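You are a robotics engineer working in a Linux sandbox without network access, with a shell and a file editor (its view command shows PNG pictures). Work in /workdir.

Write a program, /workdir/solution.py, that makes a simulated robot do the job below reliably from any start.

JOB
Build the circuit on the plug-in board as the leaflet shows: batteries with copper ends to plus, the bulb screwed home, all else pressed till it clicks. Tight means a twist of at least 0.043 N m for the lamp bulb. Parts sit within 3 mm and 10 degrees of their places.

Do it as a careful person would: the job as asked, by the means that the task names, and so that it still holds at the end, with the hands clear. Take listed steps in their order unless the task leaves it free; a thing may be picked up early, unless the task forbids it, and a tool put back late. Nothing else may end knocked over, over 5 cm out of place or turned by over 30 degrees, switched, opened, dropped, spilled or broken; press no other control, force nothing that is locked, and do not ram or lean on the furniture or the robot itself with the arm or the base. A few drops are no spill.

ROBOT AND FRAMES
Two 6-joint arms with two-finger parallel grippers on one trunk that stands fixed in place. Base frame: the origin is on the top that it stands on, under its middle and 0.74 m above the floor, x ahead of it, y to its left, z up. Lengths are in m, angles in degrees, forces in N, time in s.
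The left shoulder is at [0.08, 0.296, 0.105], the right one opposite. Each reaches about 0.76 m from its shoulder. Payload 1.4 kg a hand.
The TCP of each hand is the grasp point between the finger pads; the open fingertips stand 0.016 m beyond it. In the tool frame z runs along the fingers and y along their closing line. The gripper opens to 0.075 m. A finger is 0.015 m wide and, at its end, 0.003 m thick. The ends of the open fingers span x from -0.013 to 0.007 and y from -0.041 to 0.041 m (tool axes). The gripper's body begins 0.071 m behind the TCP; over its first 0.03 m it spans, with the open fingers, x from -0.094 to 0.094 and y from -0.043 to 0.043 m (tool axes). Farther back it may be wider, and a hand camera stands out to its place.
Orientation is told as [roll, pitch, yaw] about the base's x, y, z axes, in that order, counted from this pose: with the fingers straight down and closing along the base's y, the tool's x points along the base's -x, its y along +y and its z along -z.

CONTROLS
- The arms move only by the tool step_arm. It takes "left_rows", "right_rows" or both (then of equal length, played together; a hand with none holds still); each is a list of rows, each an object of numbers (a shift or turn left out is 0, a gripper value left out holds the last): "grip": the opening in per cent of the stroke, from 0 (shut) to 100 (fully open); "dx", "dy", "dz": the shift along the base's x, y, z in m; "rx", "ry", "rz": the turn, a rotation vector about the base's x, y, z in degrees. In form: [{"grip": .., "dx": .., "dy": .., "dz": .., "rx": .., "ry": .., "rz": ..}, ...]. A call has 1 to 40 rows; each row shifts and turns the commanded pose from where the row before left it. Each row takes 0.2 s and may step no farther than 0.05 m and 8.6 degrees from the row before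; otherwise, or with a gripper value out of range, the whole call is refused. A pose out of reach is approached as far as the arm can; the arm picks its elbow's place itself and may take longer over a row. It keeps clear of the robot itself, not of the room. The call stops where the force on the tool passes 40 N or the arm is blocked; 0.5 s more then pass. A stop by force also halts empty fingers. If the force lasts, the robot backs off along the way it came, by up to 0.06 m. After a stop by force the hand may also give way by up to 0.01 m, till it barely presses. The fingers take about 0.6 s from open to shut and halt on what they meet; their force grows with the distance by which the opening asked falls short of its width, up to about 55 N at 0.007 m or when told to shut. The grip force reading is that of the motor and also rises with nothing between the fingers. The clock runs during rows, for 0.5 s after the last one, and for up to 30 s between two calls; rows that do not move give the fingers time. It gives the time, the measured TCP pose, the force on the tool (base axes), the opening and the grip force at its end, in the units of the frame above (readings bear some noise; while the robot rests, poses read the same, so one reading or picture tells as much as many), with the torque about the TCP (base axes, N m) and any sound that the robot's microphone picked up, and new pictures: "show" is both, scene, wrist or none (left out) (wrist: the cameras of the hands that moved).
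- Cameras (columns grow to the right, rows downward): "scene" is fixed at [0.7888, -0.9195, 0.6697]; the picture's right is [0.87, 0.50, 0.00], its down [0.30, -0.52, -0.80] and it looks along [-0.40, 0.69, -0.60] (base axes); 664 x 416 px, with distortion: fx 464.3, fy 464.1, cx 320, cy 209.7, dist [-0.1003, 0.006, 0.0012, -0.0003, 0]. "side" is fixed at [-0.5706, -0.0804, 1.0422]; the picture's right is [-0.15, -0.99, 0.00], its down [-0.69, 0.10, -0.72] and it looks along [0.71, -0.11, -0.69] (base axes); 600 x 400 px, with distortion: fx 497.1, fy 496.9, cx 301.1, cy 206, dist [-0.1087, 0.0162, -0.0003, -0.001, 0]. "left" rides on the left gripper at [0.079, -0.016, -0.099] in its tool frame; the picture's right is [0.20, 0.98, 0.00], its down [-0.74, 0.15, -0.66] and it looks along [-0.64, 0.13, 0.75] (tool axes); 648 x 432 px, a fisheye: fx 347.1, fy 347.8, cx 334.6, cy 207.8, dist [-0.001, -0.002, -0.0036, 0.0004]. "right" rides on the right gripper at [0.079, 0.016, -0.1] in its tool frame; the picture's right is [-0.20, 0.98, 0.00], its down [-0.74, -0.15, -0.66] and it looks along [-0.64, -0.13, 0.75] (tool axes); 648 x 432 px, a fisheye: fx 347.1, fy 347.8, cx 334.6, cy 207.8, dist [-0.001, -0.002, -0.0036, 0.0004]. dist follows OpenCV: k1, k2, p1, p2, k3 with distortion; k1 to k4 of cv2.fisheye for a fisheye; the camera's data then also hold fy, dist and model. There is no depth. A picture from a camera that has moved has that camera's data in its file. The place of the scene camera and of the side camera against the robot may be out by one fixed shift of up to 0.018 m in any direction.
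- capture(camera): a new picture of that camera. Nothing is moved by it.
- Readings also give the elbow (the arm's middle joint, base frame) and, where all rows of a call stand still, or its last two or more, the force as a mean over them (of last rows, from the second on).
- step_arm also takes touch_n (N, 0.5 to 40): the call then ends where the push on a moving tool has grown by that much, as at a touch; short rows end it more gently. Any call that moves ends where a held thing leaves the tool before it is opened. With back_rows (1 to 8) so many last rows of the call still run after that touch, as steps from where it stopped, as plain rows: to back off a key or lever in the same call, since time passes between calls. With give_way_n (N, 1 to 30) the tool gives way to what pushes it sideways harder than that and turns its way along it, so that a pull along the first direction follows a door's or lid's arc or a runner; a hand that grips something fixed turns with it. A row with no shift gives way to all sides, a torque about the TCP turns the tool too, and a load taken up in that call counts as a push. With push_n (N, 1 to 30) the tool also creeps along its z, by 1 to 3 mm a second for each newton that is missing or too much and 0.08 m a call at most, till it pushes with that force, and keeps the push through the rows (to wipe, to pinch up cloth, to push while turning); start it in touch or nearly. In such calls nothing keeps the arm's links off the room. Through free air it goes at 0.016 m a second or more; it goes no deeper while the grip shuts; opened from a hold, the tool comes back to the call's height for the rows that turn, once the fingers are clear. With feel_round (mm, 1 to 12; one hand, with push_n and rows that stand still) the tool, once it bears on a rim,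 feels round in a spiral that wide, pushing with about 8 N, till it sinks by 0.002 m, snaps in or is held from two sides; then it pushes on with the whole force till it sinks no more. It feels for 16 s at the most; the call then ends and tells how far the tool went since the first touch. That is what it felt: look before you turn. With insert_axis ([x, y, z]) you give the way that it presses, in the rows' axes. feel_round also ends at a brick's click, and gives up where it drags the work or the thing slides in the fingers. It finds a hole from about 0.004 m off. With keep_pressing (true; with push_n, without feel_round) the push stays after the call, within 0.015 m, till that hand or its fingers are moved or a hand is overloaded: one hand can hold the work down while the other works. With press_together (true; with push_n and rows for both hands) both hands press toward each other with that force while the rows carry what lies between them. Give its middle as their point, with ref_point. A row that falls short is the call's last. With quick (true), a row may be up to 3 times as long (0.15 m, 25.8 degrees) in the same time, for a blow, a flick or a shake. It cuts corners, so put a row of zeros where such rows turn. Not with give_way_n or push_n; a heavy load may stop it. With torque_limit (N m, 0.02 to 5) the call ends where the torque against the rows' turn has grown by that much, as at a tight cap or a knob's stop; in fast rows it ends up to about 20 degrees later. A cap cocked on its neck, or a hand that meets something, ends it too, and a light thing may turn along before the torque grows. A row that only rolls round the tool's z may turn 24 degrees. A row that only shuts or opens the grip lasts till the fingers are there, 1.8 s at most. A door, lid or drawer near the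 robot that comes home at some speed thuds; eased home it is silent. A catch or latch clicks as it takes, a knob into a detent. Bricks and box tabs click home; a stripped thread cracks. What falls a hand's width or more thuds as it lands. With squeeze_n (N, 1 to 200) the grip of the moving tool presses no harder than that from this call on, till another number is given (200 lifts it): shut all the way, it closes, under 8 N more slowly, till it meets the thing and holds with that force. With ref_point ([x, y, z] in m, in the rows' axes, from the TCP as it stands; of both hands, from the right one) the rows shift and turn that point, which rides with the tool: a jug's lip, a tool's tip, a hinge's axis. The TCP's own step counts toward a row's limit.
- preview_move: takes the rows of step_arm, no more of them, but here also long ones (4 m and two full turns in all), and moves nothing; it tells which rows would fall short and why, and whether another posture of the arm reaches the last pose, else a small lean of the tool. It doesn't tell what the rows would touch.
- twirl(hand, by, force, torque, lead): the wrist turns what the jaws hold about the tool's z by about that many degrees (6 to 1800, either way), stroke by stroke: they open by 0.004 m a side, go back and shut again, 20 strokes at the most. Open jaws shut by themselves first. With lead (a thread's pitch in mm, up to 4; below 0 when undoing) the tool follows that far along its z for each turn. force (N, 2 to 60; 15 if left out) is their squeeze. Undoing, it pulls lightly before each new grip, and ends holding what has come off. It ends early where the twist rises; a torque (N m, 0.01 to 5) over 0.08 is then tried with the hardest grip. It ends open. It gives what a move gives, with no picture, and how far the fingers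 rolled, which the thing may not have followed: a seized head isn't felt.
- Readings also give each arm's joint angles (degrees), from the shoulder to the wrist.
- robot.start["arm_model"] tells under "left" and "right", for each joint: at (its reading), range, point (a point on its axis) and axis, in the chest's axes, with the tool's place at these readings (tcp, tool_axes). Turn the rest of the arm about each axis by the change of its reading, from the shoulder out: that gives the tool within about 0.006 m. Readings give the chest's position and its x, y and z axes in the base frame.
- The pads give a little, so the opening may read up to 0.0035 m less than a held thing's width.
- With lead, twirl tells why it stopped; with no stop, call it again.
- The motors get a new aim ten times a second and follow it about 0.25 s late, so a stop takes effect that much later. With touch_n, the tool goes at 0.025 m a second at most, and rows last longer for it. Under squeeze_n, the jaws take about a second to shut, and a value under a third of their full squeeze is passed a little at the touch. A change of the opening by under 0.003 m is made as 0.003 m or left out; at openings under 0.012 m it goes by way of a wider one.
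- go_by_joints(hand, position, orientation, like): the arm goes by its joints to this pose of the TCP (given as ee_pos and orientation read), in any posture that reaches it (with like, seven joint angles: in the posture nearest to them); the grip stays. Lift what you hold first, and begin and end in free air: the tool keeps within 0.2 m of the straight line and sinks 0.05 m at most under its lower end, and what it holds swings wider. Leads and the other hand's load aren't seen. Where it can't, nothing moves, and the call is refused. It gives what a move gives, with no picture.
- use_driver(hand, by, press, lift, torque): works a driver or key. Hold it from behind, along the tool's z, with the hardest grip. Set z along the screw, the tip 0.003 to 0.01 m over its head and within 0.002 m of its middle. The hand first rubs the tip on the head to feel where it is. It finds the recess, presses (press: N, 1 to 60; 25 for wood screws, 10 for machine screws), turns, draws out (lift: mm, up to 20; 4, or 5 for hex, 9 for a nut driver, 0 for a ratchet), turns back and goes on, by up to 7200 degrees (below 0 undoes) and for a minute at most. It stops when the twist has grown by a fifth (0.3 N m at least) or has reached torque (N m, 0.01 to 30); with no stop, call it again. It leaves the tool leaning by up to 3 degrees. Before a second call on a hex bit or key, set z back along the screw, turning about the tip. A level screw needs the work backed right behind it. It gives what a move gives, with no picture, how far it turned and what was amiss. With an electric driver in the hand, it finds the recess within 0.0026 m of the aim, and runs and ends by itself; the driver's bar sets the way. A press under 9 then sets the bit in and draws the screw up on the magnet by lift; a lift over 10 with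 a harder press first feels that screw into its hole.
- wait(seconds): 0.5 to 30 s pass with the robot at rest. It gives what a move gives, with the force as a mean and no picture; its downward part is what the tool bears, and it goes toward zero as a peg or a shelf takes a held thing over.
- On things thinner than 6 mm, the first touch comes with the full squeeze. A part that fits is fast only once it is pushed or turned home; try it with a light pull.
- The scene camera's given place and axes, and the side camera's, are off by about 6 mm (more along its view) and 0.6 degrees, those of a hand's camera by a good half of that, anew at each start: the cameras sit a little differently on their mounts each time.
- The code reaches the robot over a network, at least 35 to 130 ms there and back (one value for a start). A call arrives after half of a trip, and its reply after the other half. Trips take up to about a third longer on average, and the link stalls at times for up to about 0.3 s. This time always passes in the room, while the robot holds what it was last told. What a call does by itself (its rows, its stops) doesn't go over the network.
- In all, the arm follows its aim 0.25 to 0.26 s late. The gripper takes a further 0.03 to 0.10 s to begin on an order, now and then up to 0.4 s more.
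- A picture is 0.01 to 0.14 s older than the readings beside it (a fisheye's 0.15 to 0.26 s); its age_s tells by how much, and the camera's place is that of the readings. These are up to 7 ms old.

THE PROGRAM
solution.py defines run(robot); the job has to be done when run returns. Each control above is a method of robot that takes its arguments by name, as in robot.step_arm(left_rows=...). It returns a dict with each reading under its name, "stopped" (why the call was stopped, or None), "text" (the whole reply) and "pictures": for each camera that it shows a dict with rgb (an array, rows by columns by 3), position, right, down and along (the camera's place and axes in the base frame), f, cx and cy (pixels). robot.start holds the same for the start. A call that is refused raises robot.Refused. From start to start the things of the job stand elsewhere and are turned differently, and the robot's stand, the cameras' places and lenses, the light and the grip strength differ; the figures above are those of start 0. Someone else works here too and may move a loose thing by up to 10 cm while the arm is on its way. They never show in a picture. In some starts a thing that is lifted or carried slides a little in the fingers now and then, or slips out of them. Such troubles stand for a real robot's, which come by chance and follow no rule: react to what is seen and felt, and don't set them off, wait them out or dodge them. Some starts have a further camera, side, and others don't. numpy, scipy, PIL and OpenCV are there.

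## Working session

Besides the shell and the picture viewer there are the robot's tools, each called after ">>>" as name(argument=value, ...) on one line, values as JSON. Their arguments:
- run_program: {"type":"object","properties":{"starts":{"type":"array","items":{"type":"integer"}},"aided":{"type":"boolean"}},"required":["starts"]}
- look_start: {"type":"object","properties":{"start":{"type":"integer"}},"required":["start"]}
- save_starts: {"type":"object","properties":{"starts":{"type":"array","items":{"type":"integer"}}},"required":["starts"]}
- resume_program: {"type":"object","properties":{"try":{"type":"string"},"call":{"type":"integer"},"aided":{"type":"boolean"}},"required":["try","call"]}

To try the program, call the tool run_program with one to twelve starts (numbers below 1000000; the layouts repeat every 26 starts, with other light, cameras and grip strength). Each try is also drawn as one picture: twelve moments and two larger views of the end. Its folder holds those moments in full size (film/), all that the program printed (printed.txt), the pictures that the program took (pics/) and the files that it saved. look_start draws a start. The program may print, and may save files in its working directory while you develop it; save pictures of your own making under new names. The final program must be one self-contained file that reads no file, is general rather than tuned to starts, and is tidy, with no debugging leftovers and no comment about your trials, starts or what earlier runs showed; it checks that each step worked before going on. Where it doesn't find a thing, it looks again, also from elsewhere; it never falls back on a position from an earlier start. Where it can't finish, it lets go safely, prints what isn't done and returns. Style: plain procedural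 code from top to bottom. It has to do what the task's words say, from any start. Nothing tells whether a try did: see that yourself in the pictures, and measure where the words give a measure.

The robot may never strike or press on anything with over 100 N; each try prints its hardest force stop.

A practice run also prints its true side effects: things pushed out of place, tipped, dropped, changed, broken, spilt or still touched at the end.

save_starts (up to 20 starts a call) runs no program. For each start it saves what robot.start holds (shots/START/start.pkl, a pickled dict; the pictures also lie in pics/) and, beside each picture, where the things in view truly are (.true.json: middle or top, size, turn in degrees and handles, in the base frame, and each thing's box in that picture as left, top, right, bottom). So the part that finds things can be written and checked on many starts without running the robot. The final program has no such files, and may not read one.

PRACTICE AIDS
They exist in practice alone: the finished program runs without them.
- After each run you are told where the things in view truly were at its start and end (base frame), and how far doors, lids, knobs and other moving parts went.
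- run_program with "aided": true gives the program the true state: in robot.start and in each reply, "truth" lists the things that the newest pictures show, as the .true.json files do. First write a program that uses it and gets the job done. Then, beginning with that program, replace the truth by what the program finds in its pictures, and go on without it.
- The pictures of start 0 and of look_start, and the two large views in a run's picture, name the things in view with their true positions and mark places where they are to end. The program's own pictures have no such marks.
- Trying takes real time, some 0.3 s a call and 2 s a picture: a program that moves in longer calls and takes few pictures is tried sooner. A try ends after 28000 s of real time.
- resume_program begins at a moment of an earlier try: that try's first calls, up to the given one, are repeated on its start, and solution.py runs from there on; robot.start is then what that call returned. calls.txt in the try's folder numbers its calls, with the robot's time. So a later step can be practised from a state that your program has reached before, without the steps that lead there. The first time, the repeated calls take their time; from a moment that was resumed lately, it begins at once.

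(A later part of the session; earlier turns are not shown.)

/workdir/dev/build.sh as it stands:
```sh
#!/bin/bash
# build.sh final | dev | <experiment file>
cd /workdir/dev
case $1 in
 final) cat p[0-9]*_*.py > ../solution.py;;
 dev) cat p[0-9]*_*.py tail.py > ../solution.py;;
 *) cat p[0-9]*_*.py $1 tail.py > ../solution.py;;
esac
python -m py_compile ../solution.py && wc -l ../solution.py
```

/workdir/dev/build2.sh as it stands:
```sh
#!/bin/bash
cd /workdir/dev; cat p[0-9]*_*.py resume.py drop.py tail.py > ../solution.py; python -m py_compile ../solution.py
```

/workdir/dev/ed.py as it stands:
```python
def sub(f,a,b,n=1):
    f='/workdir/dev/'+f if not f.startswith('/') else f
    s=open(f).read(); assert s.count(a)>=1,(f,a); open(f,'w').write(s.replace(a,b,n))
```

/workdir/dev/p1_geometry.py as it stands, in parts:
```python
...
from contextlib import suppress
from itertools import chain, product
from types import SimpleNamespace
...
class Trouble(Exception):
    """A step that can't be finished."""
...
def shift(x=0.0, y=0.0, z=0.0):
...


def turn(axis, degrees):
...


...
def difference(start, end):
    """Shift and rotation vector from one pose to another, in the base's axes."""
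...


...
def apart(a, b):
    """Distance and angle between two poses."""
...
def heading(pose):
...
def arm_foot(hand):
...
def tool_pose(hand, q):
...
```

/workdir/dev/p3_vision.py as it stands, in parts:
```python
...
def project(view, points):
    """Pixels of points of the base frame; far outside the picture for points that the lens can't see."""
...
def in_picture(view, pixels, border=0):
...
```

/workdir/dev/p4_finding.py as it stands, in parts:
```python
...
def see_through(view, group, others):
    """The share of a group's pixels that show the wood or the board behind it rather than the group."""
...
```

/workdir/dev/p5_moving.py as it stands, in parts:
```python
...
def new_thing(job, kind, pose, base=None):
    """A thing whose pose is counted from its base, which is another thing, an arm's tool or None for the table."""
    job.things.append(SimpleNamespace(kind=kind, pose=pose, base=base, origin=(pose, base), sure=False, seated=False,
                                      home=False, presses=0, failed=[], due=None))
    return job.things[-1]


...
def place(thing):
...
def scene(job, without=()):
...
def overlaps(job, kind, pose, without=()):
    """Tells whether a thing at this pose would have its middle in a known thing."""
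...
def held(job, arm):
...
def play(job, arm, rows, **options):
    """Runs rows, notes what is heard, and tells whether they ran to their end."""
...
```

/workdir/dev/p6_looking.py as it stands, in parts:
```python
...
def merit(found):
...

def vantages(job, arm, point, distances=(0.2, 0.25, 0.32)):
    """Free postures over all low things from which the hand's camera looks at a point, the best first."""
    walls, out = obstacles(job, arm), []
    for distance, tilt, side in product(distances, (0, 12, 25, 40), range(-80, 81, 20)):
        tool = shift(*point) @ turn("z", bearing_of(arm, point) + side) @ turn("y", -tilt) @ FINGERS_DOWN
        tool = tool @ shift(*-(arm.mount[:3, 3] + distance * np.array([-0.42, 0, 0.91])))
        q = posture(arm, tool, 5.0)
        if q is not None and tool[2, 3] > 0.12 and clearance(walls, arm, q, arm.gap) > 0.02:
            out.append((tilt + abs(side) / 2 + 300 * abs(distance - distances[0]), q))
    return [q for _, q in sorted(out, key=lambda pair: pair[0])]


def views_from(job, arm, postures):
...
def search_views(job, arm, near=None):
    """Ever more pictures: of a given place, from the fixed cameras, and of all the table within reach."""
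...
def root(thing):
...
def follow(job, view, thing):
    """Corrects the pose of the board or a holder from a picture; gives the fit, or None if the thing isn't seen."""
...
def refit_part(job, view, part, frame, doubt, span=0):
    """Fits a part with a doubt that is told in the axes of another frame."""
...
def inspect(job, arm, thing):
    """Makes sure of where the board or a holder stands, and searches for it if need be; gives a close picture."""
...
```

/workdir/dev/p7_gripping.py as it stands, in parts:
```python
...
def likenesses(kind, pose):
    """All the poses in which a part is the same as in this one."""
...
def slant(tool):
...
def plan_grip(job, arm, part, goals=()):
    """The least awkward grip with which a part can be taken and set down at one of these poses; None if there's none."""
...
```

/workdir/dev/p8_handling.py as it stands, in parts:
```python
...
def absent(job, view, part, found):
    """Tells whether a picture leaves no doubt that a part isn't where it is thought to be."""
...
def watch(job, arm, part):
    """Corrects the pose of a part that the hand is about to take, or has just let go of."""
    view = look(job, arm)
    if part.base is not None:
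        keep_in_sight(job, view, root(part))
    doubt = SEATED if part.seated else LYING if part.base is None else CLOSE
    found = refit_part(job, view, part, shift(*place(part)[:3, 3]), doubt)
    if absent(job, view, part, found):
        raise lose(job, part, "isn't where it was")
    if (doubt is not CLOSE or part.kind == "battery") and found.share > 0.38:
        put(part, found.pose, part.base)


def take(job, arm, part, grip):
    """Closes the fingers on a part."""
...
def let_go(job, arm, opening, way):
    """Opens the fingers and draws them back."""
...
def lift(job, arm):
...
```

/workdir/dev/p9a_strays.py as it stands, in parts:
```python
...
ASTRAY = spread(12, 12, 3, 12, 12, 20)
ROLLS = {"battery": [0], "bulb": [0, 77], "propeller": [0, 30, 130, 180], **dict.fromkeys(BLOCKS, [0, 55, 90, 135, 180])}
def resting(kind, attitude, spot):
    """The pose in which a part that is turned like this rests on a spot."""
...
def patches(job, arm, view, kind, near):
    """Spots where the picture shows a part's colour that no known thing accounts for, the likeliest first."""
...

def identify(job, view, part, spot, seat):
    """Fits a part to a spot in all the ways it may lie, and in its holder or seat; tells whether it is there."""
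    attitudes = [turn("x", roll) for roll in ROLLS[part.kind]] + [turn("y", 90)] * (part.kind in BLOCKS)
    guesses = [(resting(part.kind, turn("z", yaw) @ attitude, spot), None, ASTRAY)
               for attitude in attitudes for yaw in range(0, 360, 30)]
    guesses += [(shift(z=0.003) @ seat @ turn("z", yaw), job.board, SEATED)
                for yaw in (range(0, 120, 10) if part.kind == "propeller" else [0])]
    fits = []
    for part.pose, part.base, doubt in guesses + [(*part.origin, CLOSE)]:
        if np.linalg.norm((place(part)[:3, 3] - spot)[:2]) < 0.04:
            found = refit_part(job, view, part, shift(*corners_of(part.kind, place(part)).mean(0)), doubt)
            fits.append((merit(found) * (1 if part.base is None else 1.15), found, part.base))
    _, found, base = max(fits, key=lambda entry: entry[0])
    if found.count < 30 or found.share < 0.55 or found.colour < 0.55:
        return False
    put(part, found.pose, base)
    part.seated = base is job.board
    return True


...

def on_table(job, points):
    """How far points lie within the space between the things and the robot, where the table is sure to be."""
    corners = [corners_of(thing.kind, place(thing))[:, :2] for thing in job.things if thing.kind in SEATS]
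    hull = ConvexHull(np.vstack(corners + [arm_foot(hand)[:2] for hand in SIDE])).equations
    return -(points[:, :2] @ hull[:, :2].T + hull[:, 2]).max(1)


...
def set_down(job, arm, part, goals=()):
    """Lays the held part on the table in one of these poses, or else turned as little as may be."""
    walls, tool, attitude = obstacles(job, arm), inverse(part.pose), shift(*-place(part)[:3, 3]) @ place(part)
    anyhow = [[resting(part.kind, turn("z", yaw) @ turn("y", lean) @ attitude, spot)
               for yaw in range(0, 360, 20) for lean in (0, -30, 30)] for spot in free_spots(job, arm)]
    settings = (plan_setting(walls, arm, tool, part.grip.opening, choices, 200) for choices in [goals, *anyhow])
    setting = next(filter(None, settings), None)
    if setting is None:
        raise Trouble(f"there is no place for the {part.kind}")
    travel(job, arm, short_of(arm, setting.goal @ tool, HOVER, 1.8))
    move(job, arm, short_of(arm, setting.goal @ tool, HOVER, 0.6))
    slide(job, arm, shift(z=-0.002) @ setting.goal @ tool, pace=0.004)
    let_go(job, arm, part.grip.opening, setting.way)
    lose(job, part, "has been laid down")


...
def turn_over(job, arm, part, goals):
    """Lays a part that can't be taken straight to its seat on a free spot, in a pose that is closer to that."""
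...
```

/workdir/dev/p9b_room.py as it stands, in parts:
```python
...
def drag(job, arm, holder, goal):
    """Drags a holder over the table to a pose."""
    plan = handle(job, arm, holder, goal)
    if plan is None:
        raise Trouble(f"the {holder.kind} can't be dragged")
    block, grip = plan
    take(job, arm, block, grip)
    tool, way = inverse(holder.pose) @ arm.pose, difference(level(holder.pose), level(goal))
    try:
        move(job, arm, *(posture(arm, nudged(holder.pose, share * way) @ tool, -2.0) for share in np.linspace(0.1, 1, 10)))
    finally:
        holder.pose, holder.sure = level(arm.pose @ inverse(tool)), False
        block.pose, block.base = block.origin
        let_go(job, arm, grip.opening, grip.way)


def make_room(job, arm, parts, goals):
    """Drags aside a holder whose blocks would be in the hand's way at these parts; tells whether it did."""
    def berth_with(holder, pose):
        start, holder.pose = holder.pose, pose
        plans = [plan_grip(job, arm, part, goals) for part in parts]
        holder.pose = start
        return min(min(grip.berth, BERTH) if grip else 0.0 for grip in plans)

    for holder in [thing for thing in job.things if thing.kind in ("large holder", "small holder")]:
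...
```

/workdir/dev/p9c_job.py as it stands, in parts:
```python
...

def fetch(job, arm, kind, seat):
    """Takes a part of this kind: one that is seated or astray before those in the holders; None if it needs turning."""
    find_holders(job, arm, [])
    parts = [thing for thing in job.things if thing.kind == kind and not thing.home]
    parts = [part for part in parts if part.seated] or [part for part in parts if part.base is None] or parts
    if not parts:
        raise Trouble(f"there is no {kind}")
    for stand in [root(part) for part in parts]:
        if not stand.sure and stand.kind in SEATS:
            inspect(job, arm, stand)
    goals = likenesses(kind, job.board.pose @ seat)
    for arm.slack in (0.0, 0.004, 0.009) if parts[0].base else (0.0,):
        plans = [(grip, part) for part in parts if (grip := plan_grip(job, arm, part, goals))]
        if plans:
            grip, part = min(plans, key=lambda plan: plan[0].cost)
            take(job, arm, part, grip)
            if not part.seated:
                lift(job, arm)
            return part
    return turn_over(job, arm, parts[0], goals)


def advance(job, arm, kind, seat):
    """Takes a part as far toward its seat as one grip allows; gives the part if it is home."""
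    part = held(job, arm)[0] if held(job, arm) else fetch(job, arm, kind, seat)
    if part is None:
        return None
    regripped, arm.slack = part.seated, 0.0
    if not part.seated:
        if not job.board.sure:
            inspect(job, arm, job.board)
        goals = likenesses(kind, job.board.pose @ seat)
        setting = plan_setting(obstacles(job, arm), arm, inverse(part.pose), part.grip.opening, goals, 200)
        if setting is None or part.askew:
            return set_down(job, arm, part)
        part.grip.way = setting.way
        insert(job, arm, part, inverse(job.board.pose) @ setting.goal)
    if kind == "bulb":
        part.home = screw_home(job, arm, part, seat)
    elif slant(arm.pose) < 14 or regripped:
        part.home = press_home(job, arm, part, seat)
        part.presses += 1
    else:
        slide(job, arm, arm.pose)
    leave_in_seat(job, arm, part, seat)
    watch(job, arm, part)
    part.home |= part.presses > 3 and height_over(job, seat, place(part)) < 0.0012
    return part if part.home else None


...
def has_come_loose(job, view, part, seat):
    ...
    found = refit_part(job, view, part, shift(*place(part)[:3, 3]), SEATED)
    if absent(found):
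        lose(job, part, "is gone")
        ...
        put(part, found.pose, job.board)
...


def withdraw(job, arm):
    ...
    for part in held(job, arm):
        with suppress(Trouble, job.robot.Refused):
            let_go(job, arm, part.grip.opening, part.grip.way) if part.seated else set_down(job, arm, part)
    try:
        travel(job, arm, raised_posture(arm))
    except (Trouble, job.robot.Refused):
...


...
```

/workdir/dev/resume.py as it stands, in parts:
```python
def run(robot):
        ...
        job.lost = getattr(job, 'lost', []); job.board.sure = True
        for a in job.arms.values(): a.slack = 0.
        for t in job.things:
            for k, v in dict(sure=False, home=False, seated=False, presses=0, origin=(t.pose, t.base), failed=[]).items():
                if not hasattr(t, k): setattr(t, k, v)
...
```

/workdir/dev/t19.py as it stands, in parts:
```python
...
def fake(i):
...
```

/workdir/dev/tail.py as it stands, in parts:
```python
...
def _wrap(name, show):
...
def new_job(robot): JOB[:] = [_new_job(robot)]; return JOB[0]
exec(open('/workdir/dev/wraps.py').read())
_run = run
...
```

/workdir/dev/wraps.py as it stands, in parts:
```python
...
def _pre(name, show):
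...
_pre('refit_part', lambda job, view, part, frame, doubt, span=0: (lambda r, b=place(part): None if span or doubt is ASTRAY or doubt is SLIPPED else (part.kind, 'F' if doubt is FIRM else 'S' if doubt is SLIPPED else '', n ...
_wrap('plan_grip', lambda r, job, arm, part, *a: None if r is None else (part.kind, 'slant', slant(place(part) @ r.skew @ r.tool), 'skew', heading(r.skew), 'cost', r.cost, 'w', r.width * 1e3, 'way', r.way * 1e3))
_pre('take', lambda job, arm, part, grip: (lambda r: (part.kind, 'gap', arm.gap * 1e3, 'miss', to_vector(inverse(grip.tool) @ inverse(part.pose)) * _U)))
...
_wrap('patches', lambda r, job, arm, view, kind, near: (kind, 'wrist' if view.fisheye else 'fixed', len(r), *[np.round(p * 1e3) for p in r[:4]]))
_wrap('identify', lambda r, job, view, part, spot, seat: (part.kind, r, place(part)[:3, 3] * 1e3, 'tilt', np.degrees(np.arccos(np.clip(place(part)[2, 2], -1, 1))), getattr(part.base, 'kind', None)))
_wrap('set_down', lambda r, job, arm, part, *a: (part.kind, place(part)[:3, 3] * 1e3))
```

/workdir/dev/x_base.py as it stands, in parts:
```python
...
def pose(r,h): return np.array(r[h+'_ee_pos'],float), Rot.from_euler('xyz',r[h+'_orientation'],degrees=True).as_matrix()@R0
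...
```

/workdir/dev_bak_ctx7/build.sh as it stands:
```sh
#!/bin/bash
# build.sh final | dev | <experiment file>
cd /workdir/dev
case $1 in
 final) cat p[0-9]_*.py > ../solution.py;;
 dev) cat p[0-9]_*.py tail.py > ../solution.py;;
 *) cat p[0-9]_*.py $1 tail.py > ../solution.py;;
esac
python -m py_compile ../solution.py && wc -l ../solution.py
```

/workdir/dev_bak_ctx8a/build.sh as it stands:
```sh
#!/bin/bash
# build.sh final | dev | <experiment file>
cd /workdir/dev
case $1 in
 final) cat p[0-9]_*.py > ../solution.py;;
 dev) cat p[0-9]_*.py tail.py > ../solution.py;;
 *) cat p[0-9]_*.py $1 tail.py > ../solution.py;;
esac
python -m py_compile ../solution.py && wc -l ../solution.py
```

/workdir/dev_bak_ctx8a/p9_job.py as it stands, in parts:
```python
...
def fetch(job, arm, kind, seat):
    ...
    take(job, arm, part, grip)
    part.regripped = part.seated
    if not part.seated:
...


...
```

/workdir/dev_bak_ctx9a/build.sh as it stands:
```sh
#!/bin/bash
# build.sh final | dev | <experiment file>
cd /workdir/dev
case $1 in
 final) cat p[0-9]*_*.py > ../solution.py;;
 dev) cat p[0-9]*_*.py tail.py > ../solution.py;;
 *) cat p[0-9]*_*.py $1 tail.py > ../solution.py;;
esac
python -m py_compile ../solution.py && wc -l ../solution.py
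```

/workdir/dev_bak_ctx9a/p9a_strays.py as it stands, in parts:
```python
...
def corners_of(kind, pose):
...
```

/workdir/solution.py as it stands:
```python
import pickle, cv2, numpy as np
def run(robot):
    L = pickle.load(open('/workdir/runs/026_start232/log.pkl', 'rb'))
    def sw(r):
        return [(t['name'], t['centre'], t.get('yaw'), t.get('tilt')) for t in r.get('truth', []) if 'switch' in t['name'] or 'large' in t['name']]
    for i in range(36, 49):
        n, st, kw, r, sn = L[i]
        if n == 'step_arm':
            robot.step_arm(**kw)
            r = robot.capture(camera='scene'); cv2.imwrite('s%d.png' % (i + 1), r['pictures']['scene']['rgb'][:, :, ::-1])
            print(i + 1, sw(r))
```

```bash
cd /workdir/dev && python - <<'EOF'
from ed import sub
f='p9b_room.py'
sub(f,'''        block.pose, block.base = block.origin
        let_go(job, arm, grip.opening, grip.way)
''','''        block.pose, block.base = block.origin
        let_go(job, arm, grip.opening, grip.way)
    inspect(job, arm, holder)


def put_back(job, arm, holder):
    distance, angle = apart(holder.pose, holder.due)
    if distance > 0.02 or angle > 15:
        drag(job, arm, holder, holder.due)
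    else:
        holder.due = None
''')
f='p9c_job.py'
s=open(f).read()
a=s.index('def fetch'); b=s.index('def advance')
s=s[:a]+'''def fetch(job, arm, kind, seat):
    """Takes a part of this kind, a seated or stray one before those in the holders; None if other work came first."""
    for thing in job.things:
        if thing.due is not None and kind != "battery":
            return put_back(job, arm, thing)
    parts = [thing for thing in job.things if thing.kind == kind and not thing.home]
    parts = [part for part in parts if part.seated] or [part for part in parts if part.base is None] or parts
    if not parts:
        raise Trouble(f"there is no {kind}")
    for stand in [root(part) for part in parts]:
        if not stand.sure and stand.kind in SEATS:
            inspect(job, arm, stand)
    goals = likenesses(kind, job.board.pose @ seat)
    plans = [(grip, part) for part in parts if (grip := plan_grip(job, arm, part, goals))]
    grip, part = min(plans, key=lambda plan: plan[0].cost, default=(None, parts[0]))
    if kind == "battery" and (grip is None or grip.berth < 0.011) and make_room(job, arm, parts, goals):
        return None
    if grip is None:
        return turn_over(job, arm, part, goals)
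    take(job, arm, part, grip)
    if not part.seated:
        lift(job, arm)
    return part


'''+s[b:]
open(f,'w').write(s)
sub(f,"regripped, arm.slack = part.seated, 0.0","regripped = part.seated")
sub(f,"part.grip.opening, goals, 200)","part.grip.opening, goals)")
sub(f,"if absent(found):","if absent(job, view, part, found):")
sub(f,'''        with suppress(Trouble, job.robot.Refused):
            let_go(job, arm, part.grip.opening, part.grip.way) if part.seated else set_down(job, arm, part)
    try:
''','''        if not part.seated:
            with suppress(Trouble, job.robot.Refused):
                set_down(job, arm, part)
    for part in held(job, arm):
        with suppress(Trouble, job.robot.Refused):
            if not part.seated:
                play(job, arm, [{"dz": -0.01}] * 30, touch_n=8)
            let_go(job, arm, part.grip.opening, part.grip.way)
    try:
''')
sub('p9a_strays.py',"part.grip.opening, choices, 200)","part.grip.opening, choices)")
f='p9a_strays.py'
s=open(f).read()
a=s.index('def identify'); b=s.index('def on_table')
s=s[:a]+'''def sighted(job, view, part, doubt):
    """The fit of a part near where it is thought to be, if the picture bears it out."""
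    found = refit_part(job, view, part, shift(*corners_of(part.kind, place(part)).mean(0)), doubt)
    clear = found.count > 30 and found.share > 0.55 and found.colour > (0.3 if found.share > 0.7 else 0.55)
    return found if clear and not overlaps(job, part.kind, found.pose) else None


def explanations(job, view, part, spot, seat):
    """The poses near a spot that suit the picture, each with its base: lying in any way, or in the holder or seat."""
    attitudes = [turn("x", roll) for roll in ROLLS[part.kind]] + [turn("y", 90)] * (part.kind in BLOCKS)
    guesses = [(resting(part.kind, turn("z", yaw) @ attitude, spot), None, ASTRAY)
               for attitude in attitudes for yaw in range(0, 360, 30)]
    guesses += [(shift(z=height) @ seat @ turn("z", yaw), job.board, SEATED) for height in (0.001, 0.005)
                for yaw in (range(0, 120, 10) if part.kind == "propeller" else [0])]
    for part.pose, part.base, doubt in guesses + [(*part.origin, CLOSE)]:
        if np.linalg.norm((place(part)[:3, 3] - spot)[:2]) < 0.04 and (found := sighted(job, view, part, doubt)):
            yield found, part.base


def identify(job, arm, part, spot, seat):
    """Looks at a spot from two sides; tells whether the part is there."""
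    postures, fits, agreed = vantages(job, arm, spot, (0.18, 0.24, 0.3))[:16], [], []
    for view in views_from(job, arm, postures[:1]):
        if in_picture(view, project(view, job.board.pose[:3, 3]), 60):
            follow(job, view, job.board)
        fits = [entry for point in patches(job, arm, view, part.kind, spot)[:2]
                for entry in explanations(job, view, part, point, seat)]
    postures.sort(key=lambda q: -apart(tool_pose(arm.hand, q) @ arm.mount, arm.read @ arm.mount)[0])
    for view in islice(views_from(job, arm, postures), 2 if fits else 0):
        for first, base in fits:
            put(part, first.pose, base)
            if second := sighted(job, view, part, LYING):
                agreed.append(((merit(first) + merit(second)) * (1 if base is None else 1.2), second.pose, base))
        if agreed:
            put(part, *max(agreed, key=lambda entry: entry[0])[1:])
            part.seated = part.base is job.board
            return True
    return False


def find_part(job, arm, part, seat):
    near, visited = place(part)[:3, 3] * (1, 1, 0) + (0, 0, 0.02), []
    for view in search_views(job, arm, near):
        for spot in patches(job, arm, view, part.kind, near)[:4]:
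            if all(np.linalg.norm(spot - other) > 0.015 for other in visited):
                visited.append(spot)
                if identify(job, arm, part, spot, seat):
                    job.things.append(part)
                    return
    put(part, shift(*near), None)
    raise Trouble(f"the {part.kind} can't be found")


'''+s[b:]
open(f,'w').write(s)
sub('p1_geometry.py','import chain, product','import chain, islice, product')
sub('wraps.py',"slant(place(part) @ r.skew @ r.tool), 'skew', heading(r.skew),","slant(place(part) @ r.tool), 'berth', r.berth * 1e3,")
sub('wraps.py',"_wrap('plan_grip', lambda r, job, arm, part, *a: None if r is None else","_wrap('plan_grip', lambda r, job, arm, part, *a: None if r is None or __import__('sys')._getframe(3).f_code.co_name not in ('fetch', 'handle') else")
sub('wraps.py',"lambda r, job, view, part, spot, seat: (part.kind, r,","lambda r, job, arm, part, spot, seat: (part.kind, r,")
open('wraps.py','a').write('''_pre('drag', lambda job, arm, holder, goal: (lambda r, b=holder.pose: (holder.kind, 'wanted', difference(b, goal) * _U, 'off', difference(goal, holder.pose) * _U)))
_wrap('absent', lambda r, job, view, part, found: (part.kind, r, see_through(view, [(place(part), SHAPES[part.kind])], scene(job, [part]))) if r else None)
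''')
sub('resume.py',"        for a in job.arms.values(): a.slack = 0.\n","")
sub('resume.py',"failed=[])","failed=[], due=None)")
EOF
./build.sh dev; python -m pyflakes ../solution.py 2>/dev/null | head; cat nn.sh
```

```text
1923 ../solution.py
#!/bin/bash
# nn.sh run [from pattern]
cd /workdir/runs/$1* ; sed -n "/${2:-.}/,\$p" notes.txt | sed "s/the force on the tool changed by as much as was asked; the commanded pose now lies on the row's line, as far along as the tool got/TOUCH/g; s/  */ /g; s/\[ /[/g" | cut -c1-${3:-190}
```

>>> run_program(starts=[317,314])

```text
start 317: the program ran to its end; ended at 144 s after 71 calls; force stops 0; side effects: none; picture: runs/029_start317/film.png
truly, at the start (base frame, m): circuit board middle [0.406, -0.165, 0.02], turned -50.0 degrees; battery middle [0.714, -0.446, 0.023], turned -27.0 degrees; battery middle [0.734, -0.407, 0.023], turned -27.0 degrees; switch block middle [0.587, -0.402, 0.035], turned -14.0 degrees; link block middle [0.124, -0.155, 0.03], turned -38.0 degrees; lamp block middle [0.51, -0.383, 0.036], turned -14.0 degrees; motor block middle [0.096, -0.076, 0.048], turned -38.0 degrees; link block middle [0.529, -0.305, 0.03], turned -14.0 degrees; link block middle [0.607, -0.325, 0.03], turned -14.0 degrees; buzzer block middle [0.179, -0.084, 0.035], turned -38.0 degrees; lamp bulb middle [0.204, 0.066, 0.03], turned -79.0 degrees; toy propeller middle [0.258, 0.072, 0.023], turned -79.0 degrees; bulb holder middle [0.24, 0.073, 0.011], turned -79.0 degrees; leaflet middle [0.637, -0.069, 0.133], turned -41.0 degrees; small block holder middle [0.124, -0.098, 0.013], turned -38.0 degrees
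truly, at the end (base frame, m): circuit board middle [0.406, -0.165, 0.02], turned -50.0 degrees; battery middle [0.714, -0.446, 0.023], turned -27.0 degrees; battery middle [0.734, -0.407, 0.023], turned -27.0 degrees; switch block middle [0.587, -0.402, 0.035], turned -14.0 degrees; link block middle [0.124, -0.155, 0.03], turned -38.0 degrees; lamp block middle [0.51, -0.383, 0.036], turned -14.0 degrees; motor block middle [0.096, -0.076, 0.048], turned -38.0 degrees; link block middle [0.529, -0.305, 0.03], turned -14.0 degrees; link block middle [0.607, -0.325, 0.03], turned -14.0 degrees; buzzer block middle [0.179, -0.084, 0.035], turned -38.0 degrees; lamp bulb middle [0.204, 0.066, 0.03], turned -79.0 degrees; toy propeller middle [0.258, 0.072, 0.023], turned -79.0 degrees
Giving up: the battery holder can't be found.
Not done: battery at (-12, 69) mm, battery at (-74, 69) mm, switch at (68, 69) mm, lamp at (48, 23) mm, link at (-48, 23) mm, link at (48, -23) mm, motor at (-48, -23) mm, buzzer at (48, -69) mm, link at (-48, -69) mm, bulb at (48, 23) mm, propeller at (-48, -23) mm.
calls 72 pics 35 real 140 cpu 22

start 314: the program ran to its end; ended at 142 s after 73 calls; force stops 0; side effects: none; picture: runs/029_start314/film.png
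truly, at the start (base frame, m): circuit board middle [0.414, -0.184, 0.02], turned -50.0 degrees; battery middle [0.741, -0.447, 0.023], turned -33.0 degrees; battery middle [0.764, -0.41, 0.023], turned -33.0 degrees; switch block middle [0.541, -0.427, 0.035], turned -54.0 degrees; link block middle [0.136, -0.156, 0.03], turned -35.0 degrees; lamp block middle [0.493, -0.363, 0.036], turned -54.0 degrees; motor block middle [0.104, -0.079, 0.048], turned -35.0 degrees; link block middle [0.558, -0.315, 0.03], turned -54.0 degrees; link block middle [0.605, -0.38, 0.03], turned -54.0 degrees; buzzer block middle [0.187, -0.082, 0.035], turned -35.0 degrees; lamp bulb middle [0.146, 0.082, 0.03], turned -28.0 degrees; toy propeller middle [0.175, 0.128, 0.023], turned -28.0 degrees; bulb holder middle [0.163, 0.114, 0.011], turned -28.0 degrees; leaflet middle [0.604, -0.029, 0.133], turned -40.0 degrees; small block holder middle [0.133, -0.099, 0.013], turned -35.0 degrees
truly, at the end (base frame, m): circuit board middle [0.414, -0.184, 0.02], turned -50.0 degrees; battery middle [0.741, -0.447, 0.023], turned -33.0 degrees; battery middle [0.764, -0.41, 0.023], turned -33.0 degrees; switch block middle [0.541, -0.427, 0.035], turned -54.0 degrees; link block middle [0.136, -0.156, 0.03], turned -35.0 degrees; lamp block middle [0.493, -0.363, 0.036], turned -54.0 degrees; motor block middle [0.104, -0.079, 0.048], turned -35.0 degrees; link block middle [0.558, -0.315, 0.03], turned -54.0 degrees; link block middle [0.605, -0.38, 0.03], turned -54.0 degrees; buzzer block middle [0.187, -0.082, 0.035], turned -35.0 degrees; lamp bulb middle [0.146, 0.082, 0.03], turned -28.0 degrees; toy propeller middle [0.175, 0.128, 0.023], turned -28.0 degrees
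Giving up: the battery holder can't be found.
Not done: battery at (-12, 69) mm, battery at (-74, 69) mm, switch at (68, 69) mm, lamp at (48, 23) mm, link at (-48, 23) mm, link at (48, -23) mm, motor at (-48, -23) mm, buzzer at (48, -69) mm, link at (-48, -69) mm, bulb at (48, 23) mm, propeller at (-48, -23) mm.
calls 74 pics 36 real 138 cpu 22
```

```bash
cd /workdir/dev && ./nn.sh 029_start317 "large" 150 | head -40; cat > t53.py <<'EOF'
from t19 import *
for i in range(26):
    job,arm=fake(i); print(i,[(t.kind[:5],'%.2f'%np.linalg.norm((t.pose[:3,3]-arm_foot(arm.hand))[:2]),len(vantages(job,arm,t.pose[:3,3]))) for t in job.things if t.kind in SEATS and t.kind!='leaflet'])
EOF
python t53.py
```

```text
20 t39 detect large holder fixed None
20 t39 detect small holder fixed [134.83 -99.64 -0. ] -38.75 share 0.93 148 col 0.85
22 t47 follow small holder [-6.63 -3.75 0.08 -0.22 0.22 0.19] 0.85 606 0.92 z 0.08
22 t47 learn small holder [127.32 -98.42 0.08] -38.55 share 0.85 606 col 0.92 [0. 0.77 0.08 -1.09 1.06 -1.24]
22 t47 detect battery holder fixed None
22 t47 detect bulb holder fixed [252.76 70.48 0. ] -79.17 share 0.94 51 col 0.92
24 t50 follow bulb holder [-6.44 -4.17 -4.16 0.29 -0.52 -0.46] 0.96 245 0.95 z -4.16
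24 t50 learn bulb holder [247.45 76.02 -4.16] -79.62 share 0.96 245 col 0.95 [-0. 0.75 0.21 -1.11 1.09 -1.27]
24 t50 detect large holder fixed [560.2 -363.23 0.01] -14.56 share 0.77 96 col 0.75
26 t54 follow large holder [2.82 4.2 0.53 -0.13 0.52 -0.11] 0.77 561 0.72 z 0.53
26 t54 learn large holder [563.99 -359.88 0.53] -14.67 share 0.77 561 col 0.72 [-0. 0.77 0.16 -1.11 1.09 -1.26]
26 t54 detect battery holder fixed None
26 t54 detect battery holder wrist None
26 t54 detect battery holder wrist [719.24 -434.89 2.89] -28.02 share 0.68 130 col 0.69
26 t54 detect battery holder wrist None
26 t54 detect battery holder wrist None
26 t54 detect battery holder wrist None
26 t54 detect battery holder wrist None
26 t54 detect battery holder wrist None
29 t59 detect battery holder fixed None
29 t59 detect battery holder fixed None
31 t63 detect battery holder wrist [727.46 -431.56 -0.44] -27.86 share 0.8 116 col 0.72
33 t65 detect battery holder wrist None
35 t67 detect battery holder wrist None
37 t70 detect battery holder wrist [728.47 -434.38 -0.01] -28.75 share 0.69 141 col 0.74
39 t73 detect battery holder wrist None
41 t75 detect battery holder wrist None
43 t78 detect battery holder wrist [727.06 -432.7 0.96] -27.26 share 0.8 128 col 0.71
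45 t83 detect battery holder wrist None
47 t86 detect battery holder wrist None
49 t91 detect battery holder wrist [728.02 -434.08 1.68] -28.2 share 0.82 171 col 0.73
51 t95 detect battery holder wrist None
53 t99 detect battery holder wrist [724.05 -433.69 0.89] -28.15 share 0.68 95 col 0.7
55 t104 detect battery holder wrist None
57 t109 detect battery holder wrist None
59 t114 detect battery holder wrist None
61 t122 detect battery holder wrist [718.03 -435.63 6.01] -28.65 share 0.78 163 col 0.7
63 t128 detect battery holder wrist None
65 t131 detect battery holder wrist None
67 t137 detect battery holder wrist None
0 [('board', '0.33', 21), ('large', '0.50', 5), ('small', '0.25', 16), ('batte', '0.61', 3), ('bulb ', '0.47', 6)]
1 [('board', '0.33', 21), ('large', '0.46', 9), ('small', '0.28', 19), ('batte', '0.69', 0), ('bulb ', '0.45', 5)]
2 [('board', '0.37', 18), ('large', '0.49', 5), ('small', '0.21', 9), ('batte', '0.70', 0), ('bulb ', '0.43', 6)]
3 [('board', '0.33', 21), ('large', '0.48', 6), ('small', '0.34', 20), ('batte', '0.66', 0), ('bulb ', '0.43', 4)]
4 [('board', '0.33', 21), ('large', '0.45', 9), ('small', '0.34', 20), ('batte', '0.64', 0), ('bulb ', '0.40', 5)]
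5 [('board', '0.37', 19), ('large', '0.50', 5), ('small', '0.21', 9), ('batte', '0.68', 0), ('bulb ', '0.41', 8)]
6 [('board', '0.35', 21), ('large', '0.46', 8), ('small', '0.31', 20), ('batte', '0.68', 0), ('bulb ', '0.39', 7)]
7 [('board', '0.30', 20), ('large', '0.43', 10), ('small', '0.26', 17), ('batte', '0.62', 2), ('bulb ', '0.45', 5)]
8 [('board', '0.29', 19), ('large', '0.46', 7), ('small', '0.21', 9), ('batte', '0.56', 4), ('bulb ', '0.41', 4)]
9 [('board', '0.37', 21), ('large', '0.48', 6), ('small', '0.22', 9), ('batte', '0.67', 0), ('bulb ', '0.43', 7)]
10 [('board', '0.32', 21), ('large', '0.46', 8), ('small', '0.31', 20), ('batte', '0.67', 0), ('bulb ', '0.50', 3)]
11 [('board', '0.38', 17), ('large', '0.47', 7), ('small', '0.30', 20), ('batte', '0.70', 0), ('bulb ', '0.42', 3)]
12 [('board', '0.34', 21), ('large', '0.49', 5), ('small', '0.33', 20), ('batte', '0.64', 1), ('bulb ', '0.39', 5)]
13 [('board', '0.27', 27), ('large', '0.22', 18), ('small', '0.41', 18), ('batte', '0.43', 5), ('bulb ', '0.57', 4)]
14 [('board', '0.21', 9), ('large', '0.34', 21), ('small', '0.26', 18), ('batte', '0.46', 8), ('bulb ', '0.39', 7)]
15 [('board', '0.29', 19), ('large', '0.46', 8), ('small', '0.24', 15), ('batte', '0.63', 1), ('bulb ', '0.41', 4)]
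16 [('board', '0.28', 28), ('large', '0.21', 18), ('small', '0.50', 7), ('batte', '0.35', 13), ('bulb ', '0.65', 0)]
17 [('board', '0.32', 21), ('large', '0.46', 9), ('small', '0.35', 20), ('batte', '0.68', 0), ('bulb ', '0.45', 5)]
18 [('board', '0.38', 16), ('large', '0.45', 9), ('small', '0.33', 20), ('batte', '0.71', 0), ('bulb ', '0.38', 8)]
19 [('board', '0.37', 19), ('large', '0.54', 5), ('small', '0.31', 20), ('batte', '0.45', 9), ('bulb ', '0.46', 6)]
20 [('board', '0.30', 21), ('large', '0.47', 7), ('small', '0.26', 18), ('batte', '0.70', 0), ('bulb ', '0.44', 7)]
21 [('board', '0.35', 21), ('large', '0.48', 5), ('small', '0.21', 9), ('batte', '0.61', 3), ('bulb ', '0.40', 5)]
22 [('board', '0.29', 28), ('large', '0.27', 25), ('small', '0.48', 9), ('batte', '0.40', 8), ('bulb ', '0.63', 2)]
23 [('board', '0.35', 21), ('large', '0.46', 8), ('small', '0.34', 20), ('batte', '0.58', 4), ('bulb ', '0.44', 5)]
24 [('board', '0.32', 21), ('large', '0.50', 5), ('small', '0.35', 20), ('batte', '0.67', 0), ('bulb ', '0.41', 3)]
25 [('board', '0.34', 21), ('large', '0.48', 7), ('small', '0.25', 16), ('batte', '0.65', 0), ('bulb ', '0.47', 6)]
```

```bash
cd /workdir/dev && python - <<'EOF'
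from ed import sub
sub('p6_looking.py','distances=(0.2, 0.25, 0.32)):','distances=(0.2, 0.25, 0.32, 0.36, 0.41)):')
sub('p6_looking.py','(0, 12, 25, 40), range','(0, 12, 25, 33, 40), range')
sub('p9a_strays.py','vantages(job, arm, spot, (0.18, 0.24, 0.3))[:16]','vantages(job, arm, spot)[:16]')
EOF
cat > t53.py <<'EOF'
from t19 import *
for i in range(26):
    job,arm=fake(i); s=''
    for t in job.things:
        if t.kind in ('battery holder','bulb holder'):
            v=vantages(job,arm,t.pose[:3,3]); s+=' %s %.2f n%d'%(t.kind[:4],np.linalg.norm((t.pose[:3,3]-arm_foot(arm.hand))[:2]),len(v))
            for q in v[:1]+v[3:4]: e=(tool_pose(arm.hand,q)@arm.mount)[:3,3]-t.pose[:3,3]; s+=' (d%.2f el%.0f)'%(np.linalg.norm(e),np.degrees(np.arcsin(e[2]/np.linalg.norm(e))))
    print(i,s)
EOF
python t53.py | awk 'NR<8 || NR==17 || NR==19 || NR==21'
```

```text
0  batt 0.61 n31 (d0.32 el40) (d0.32 el40) bulb 0.47 n28 (d0.32 el53) (d0.32 el32)
1  batt 0.69 n16 (d0.32 el32) (d0.36 el25) bulb 0.45 n26 (d0.32 el53) (d0.32 el32)
2  batt 0.70 n12 (d0.32 el32) (d0.36 el32) bulb 0.43 n27 (d0.32 el53) (d0.32 el40)
3  batt 0.66 n18 (d0.32 el32) (d0.36 el32) bulb 0.43 n22 (d0.32 el53) (d0.32 el32)
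4  batt 0.64 n22 (d0.32 el32) (d0.32 el32) bulb 0.40 n26 (d0.32 el53) (d0.32 el32)
5  batt 0.68 n17 (d0.32 el32) (d0.36 el32) bulb 0.41 n36 (d0.32 el53) (d0.32 el40)
6  batt 0.68 n16 (d0.32 el32) (d0.36 el25) bulb 0.39 n28 (d0.32 el53) (d0.32 el53)
16  batt 0.35 n32 (d0.25 el65) (d0.25 el53) bulb 0.65 n21 (d0.32 el32) (d0.32 el32)
18  batt 0.71 n11 (d0.36 el32) (d0.41 el32) bulb 0.38 n29 (d0.25 el65) (d0.32 el40)
20  batt 0.70 n12 (d0.32 el32) (d0.36 el32) bulb 0.44 n35 (d0.32 el53) (d0.32 el40)
```

```bash
cd /workdir/dev && ./build.sh dev
```

```text
1923 ../solution.py
```

>>> run_program(starts=[317])

```text
start 317: the program ran to its end; ended at 288 s after 146 calls; force stops 0; side effects: none; picture: runs/030_start317/film.png
truly, at the start (base frame, m): circuit board middle [0.406, -0.165, 0.02], turned -50.0 degrees; battery middle [0.714, -0.446, 0.023], turned -27.0 degrees; battery middle [0.734, -0.407, 0.023], turned -27.0 degrees; switch block middle [0.587, -0.402, 0.035], turned -14.0 degrees; link block middle [0.124, -0.155, 0.03], turned -38.0 degrees; lamp block middle [0.51, -0.383, 0.036], turned -14.0 degrees; motor block middle [0.096, -0.076, 0.048], turned -38.0 degrees; link block middle [0.529, -0.305, 0.03], turned -14.0 degrees; link block middle [0.607, -0.325, 0.03], turned -14.0 degrees; buzzer block middle [0.179, -0.084, 0.035], turned -38.0 degrees; lamp bulb middle [0.204, 0.066, 0.03], turned -79.0 degrees; toy propeller middle [0.258, 0.072, 0.023], turned -79.0 degrees; bulb holder middle [0.24, 0.073, 0.011], turned -79.0 degrees; leaflet middle [0.637, -0.069, 0.133], turned -41.0 degrees; small block holder middle [0.124, -0.098, 0.013], turned -38.0 degrees
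truly, at the end (base frame, m): circuit board middle [0.406, -0.165, 0.02], turned -50.0 degrees; battery middle [0.41, -0.063, 0.033], turned -50.0 degrees; battery middle [0.45, -0.11, 0.033], turned -50.0 degrees; switch block middle [0.496, -0.476, 0.035], turned -19.0 degrees; link block middle [0.124, -0.155, 0.03], turned -38.0 degrees; lamp block middle [0.421, -0.451, 0.036], turned -18.0 degrees; motor block middle [0.096, -0.076, 0.048], turned -38.0 degrees; link block middle [0.449, -0.375, 0.03], turned -20.0 degrees; link block middle [0.522, -0.403, 0.03], turned -19.0 degrees; buzzer block middle [0.179, -0.084, 0.035], turned -38.0 degrees; lamp bulb middle [0.204, 0.066, 0.03], turned -79.0 degrees; toy propeller middle [0.258, 0.072, 0.023], turned -79.0 degrees
the large holder can't be dragged; trying again
the large holder can't be dragged; trying again
the large holder can't be dragged; trying again
the large holder can't be dragged; trying again
Giving up: the large holder can't be dragged.
Not done: switch at (68, 69) mm, lamp at (48, 23) mm, link at (-48, 23) mm, link at (48, -23) mm, motor at (-48, -23) mm, buzzer at (48, -69) mm, link at (-48, -69) mm, bulb at (48, 23) mm, propeller at (-48, -23) mm.
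calls 147 pics 44 real 403 cpu 105
```

```bash
cd /workdir/dev && ./nn.sh 030_start317 "step0" 150 | head -70
```

```text
28 t58 checkpoint step0
30 t59 follow battery holder [-0.84 2.96 -0.6 -0.38 -0.28 0.3 ] 0.7 226 0.72 z 1.16
30 t59 learn battery holder [720.61 -430.78 1.16] -28.9 share 0.7 226 col 0.72 [-0. 0.21 0.67 -1.31 1.08 -1.25]
33 t92 follow large holder [-0.5 0.91 -0.56 -0.06 -0.6 0.09] 0.7 844 0.78 z -0.21
33 t92 refit_part lamp [-1.55 0.17 0.36 -0.04 -0.03 -0.19] 0.72 165 1.0
35 t94 detect large holder wrist [560.73 -357.42 0.14] -14.48 share 0.68 894 col 0.74
35 t94 follow large holder [-0.04 -0.61 0.52 0.17 -0.41 -0.02] 0.62 882 0.84 z 0.31
35 t94 refit_part lamp [-1.25 0.3 0.28 0.04 -0.03 -0.2 ] 0.83 186 1.0
38 t98 take lamp gap 21.1 miss [-0.77 0. 0.36 0. -0.22 0. ]
43 t108 follow large holder [1.39 3.06 -0.37 -0.27 0.63 0.14] 0.83 601 0.84 z -0.37
43 t108 learn large holder [488.73 -435.98 -0.37] -13.67 share 0.83 601 col 0.84 [-0. 0.2 0.57 -1.28 1.06 -1.27]
43 t108 drag large holder wanted [-91.92 -91.92 0. 0. 0. 0. ] off [17.6 14.53 -0.49 -0.1 0.02 0.99]
43 t108 advance False
46 t114 detect battery holder wrist [724.63 -432.46 -1.1 ] -26.9 share 0.6 320 col 0.57
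46 t114 follow battery holder [5.2 0.35 -2.02 1.32 0.58 1.54] 0.61 329 0.55 z -1.28
46 t114 refit_part battery [0.33 -0.45 0.87 0.02 0.03 -0.38] 0.44 82 0.57
48 t117 follow battery holder [0.54 -1.78 -1.12 -0.21 0.06 -0.4 ] 0.65 334 0.63 z -2.4
48 t117 refit_part battery [0.85 0.03 -0.36 -0.01 -0.01 0.6 ] 0.51 74 0.58
50 t120 take battery gap 13.0 miss [-1.11 0. 0.3 -0. 0.21 0. ]
53 t124 follow board [-0.68 -0.69 0.91 -0.23 0.01 0.33] 0.91 1281 0.92 z 0.13
53 t124 learn board [409.14 -167.2 0.13] -49.81 share 0.91 1281 col 0.92 [0. 0.2 0.55 -1.28 1.06 -1.22]
55 t128 follow board [-1.24 -0.58 -0.35 0.01 -0.09 -0. ] 0.7 1474 0.87 z -0.29
55 t128 refit_part battery F [-0.19 0.8 -0.11 0. 0. 0. ] 0.84 25 0.91
57 t130 detect board wrist [408.46 -167.96 0.02] -50.0 share 0.64 1693 col 0.84
57 t130 follow board [1.25 -0.52 0.32 -0.02 -0.06 -0.16] 0.64 1690 0.85 z 0.02
57 t130 refit_part battery F [-0.1 1.06 -0.11 0. 0. 0. ] 0.87 30 0.88
60 t136 move insert z 50.69 sl 49.88 n 2 F [0. -0.3 0.3] T [-0.01 0.03 -0.04]
60 t136 insert battery slant 49.88 [0.89 0.34 8.16 0.27 0.12 -0.33] F [0. -0.3 0.3]
64 t140 follow board [0.34 -0.4 0.22 -0.07 0.11 -0.18] 0.65 1406 0.79 z 0.24
64 t140 refit_part battery [-0.33 -0.15 -2.54 0.03 0.01 -0.18] 0.42 99 0.74
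64 t140 advance False
67 t146 follow board [0.01 -0.16 -0.12 0.19 -0.01 0.08] 0.89 1202 0.84 z 0.12
67 t146 refit_part battery [-0.59 -0.08 1.38 -0.09 -0.06 0.04] 0.44 103 0.9
69 t148 follow board [0.3 -0.28 0.26 -0.1 -0.07 0.02] 0.88 1274 0.89 z 0.39
69 t148 refit_part battery [-0.02 0.06 -0.16 -0.05 -0.04 0.08] 0.54 113 0.84
72 t152 take battery gap 13.0 miss [0.24 -0. 0.42 0. -0.08 0. ]
73 t152 ! play<move<w<press_home {'heard': 'snap'}
73 t154 move press_home z 42.68 sl 0.24 n 1 F [1.4 1.3 15.8] T [0.1 0.04 -0.06]
74 t155 press_home battery True [-0.76 0.77 0.74] turn [-0.13 0.16 0.2 ] F [5.7 3.1 1.6]
77 t158 follow board [-1. 0.21 -0.11 0.08 -0.01 0.15] 0.87 1261 0.88 z 0.28
77 t158 refit_part battery [-0.68 -0.23 1.2 -0.04 -0.02 0.16] 0.52 102 0.91
77 t158 advance True
77 t158 install battery DONE
77 t158 checkpoint step1
80 t173 follow large holder [-3.47 2.11 3.53 -0.19 0.22 -0.38] 0.76 714 0.92 z -0.55
80 t173 refit_part link [1.92 -0.7 -1.92 0.04 -0.07 -0.11] 0.8 171 0.87
82 t175 follow large holder [-0.06 0.47 0.07 0. -0.12 -0.05] 0.74 738 0.89 z -0.48
82 t175 refit_part link [1.79 -0.66 -1.41 0.03 -0.03 -0.01] 0.78 193 0.76
84 t178 take link gap 21.1 miss [0.21 0. 0.07 0. 0.08 0. ]
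89 t185 follow large holder [-2.14 -5.74 -0.12 -0.24 0.63 -4.07] 0.8 577 0.83 z -0.12
89 t185 learn large holder [491.06 -426.75 -0.12] -18.3 share 0.8 577 col 0.83 [-0. 0.21 0.47 -1.25 1.05 -1.23]
89 t185 drag large holder wanted [9.06 33.81 0. 0. 0. 0. ] off [-8.42 -20.46 4.03 -0.01 0.72 -4.58]
89 t185 advance False
92 t198 follow large holder [-0.79 -0.25 -0.07 -0.03 0.13 0.08] 0.7 842 0.82 z -0.1
92 t198 refit_part lamp [-0.57 -1. -1.2 -0.01 -0.02 0.66] 0.78 163 1.0
94 t200 follow large holder [-0.47 0.48 0.01 0.15 -0.03 0.08] 0.67 885 0.79 z -0.09
94 t200 refit_part lamp [-0.82 -0.64 -0.39 -0.09 0.07 0.14] 0.76 182 1.0
96 t203 take lamp gap 21.1 miss [0.07 0. 1.85 0. -0. 0. ]
101 t210 follow large holder [3.26 4.1 0.36 -0.5 0.6 0.38] 0.76 602 0.83 z 0.36
101 t210 learn large holder [484.57 -428.72 0.36] -18.08 share 0.76 602 col 0.83 [-0. 0.26 0.41 -1.24 1.04 -1.25]
101 t210 drag large holder wanted [-33.81 -9.06 0. 0. 0. 0. ] off [27.3 7.12 0.37 -0.19 0.07 0.23]
101 t210 advance False
104 t224 follow large holder [-1.22 -1.9 -0.73 -0.1 0.25 -0.22] 0.68 825 0.81 z -0.37
104 t224 refit_part lamp [-2.85 -0.47 -0.32 -0.06 -0.05 -0.18] 0.81 163 1.0
106 t226 detect large holder wrist [483.06 -429.9 -0.38] -18.29 share 0.59 895 col 0.79
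106 t226 follow large holder [0.08 0.18 -0.01 0.19 -0.11 -0.02] 0.6 895 0.79 z -0.38
106 t226 refit_part lamp [-2.87 -0.53 -0.44 0.02 -0.14 -0.34] 0.72 186 1.0
108 t230 take lamp gap 21.0 miss [0.49 0. 0.97 0. 0.36 0. ]
113 t237 follow large holder [2.92 1.99 0.1 -0.25 0.61 -1.52] 0.8 603 0.81 z 0.1
113 t237 learn large holder [476.69 -429.71 0.1 ] -19.86 share 0.8 603 col 0.81 [-0. 0.29 0.34 -1.22 1.03 -1.25]
```

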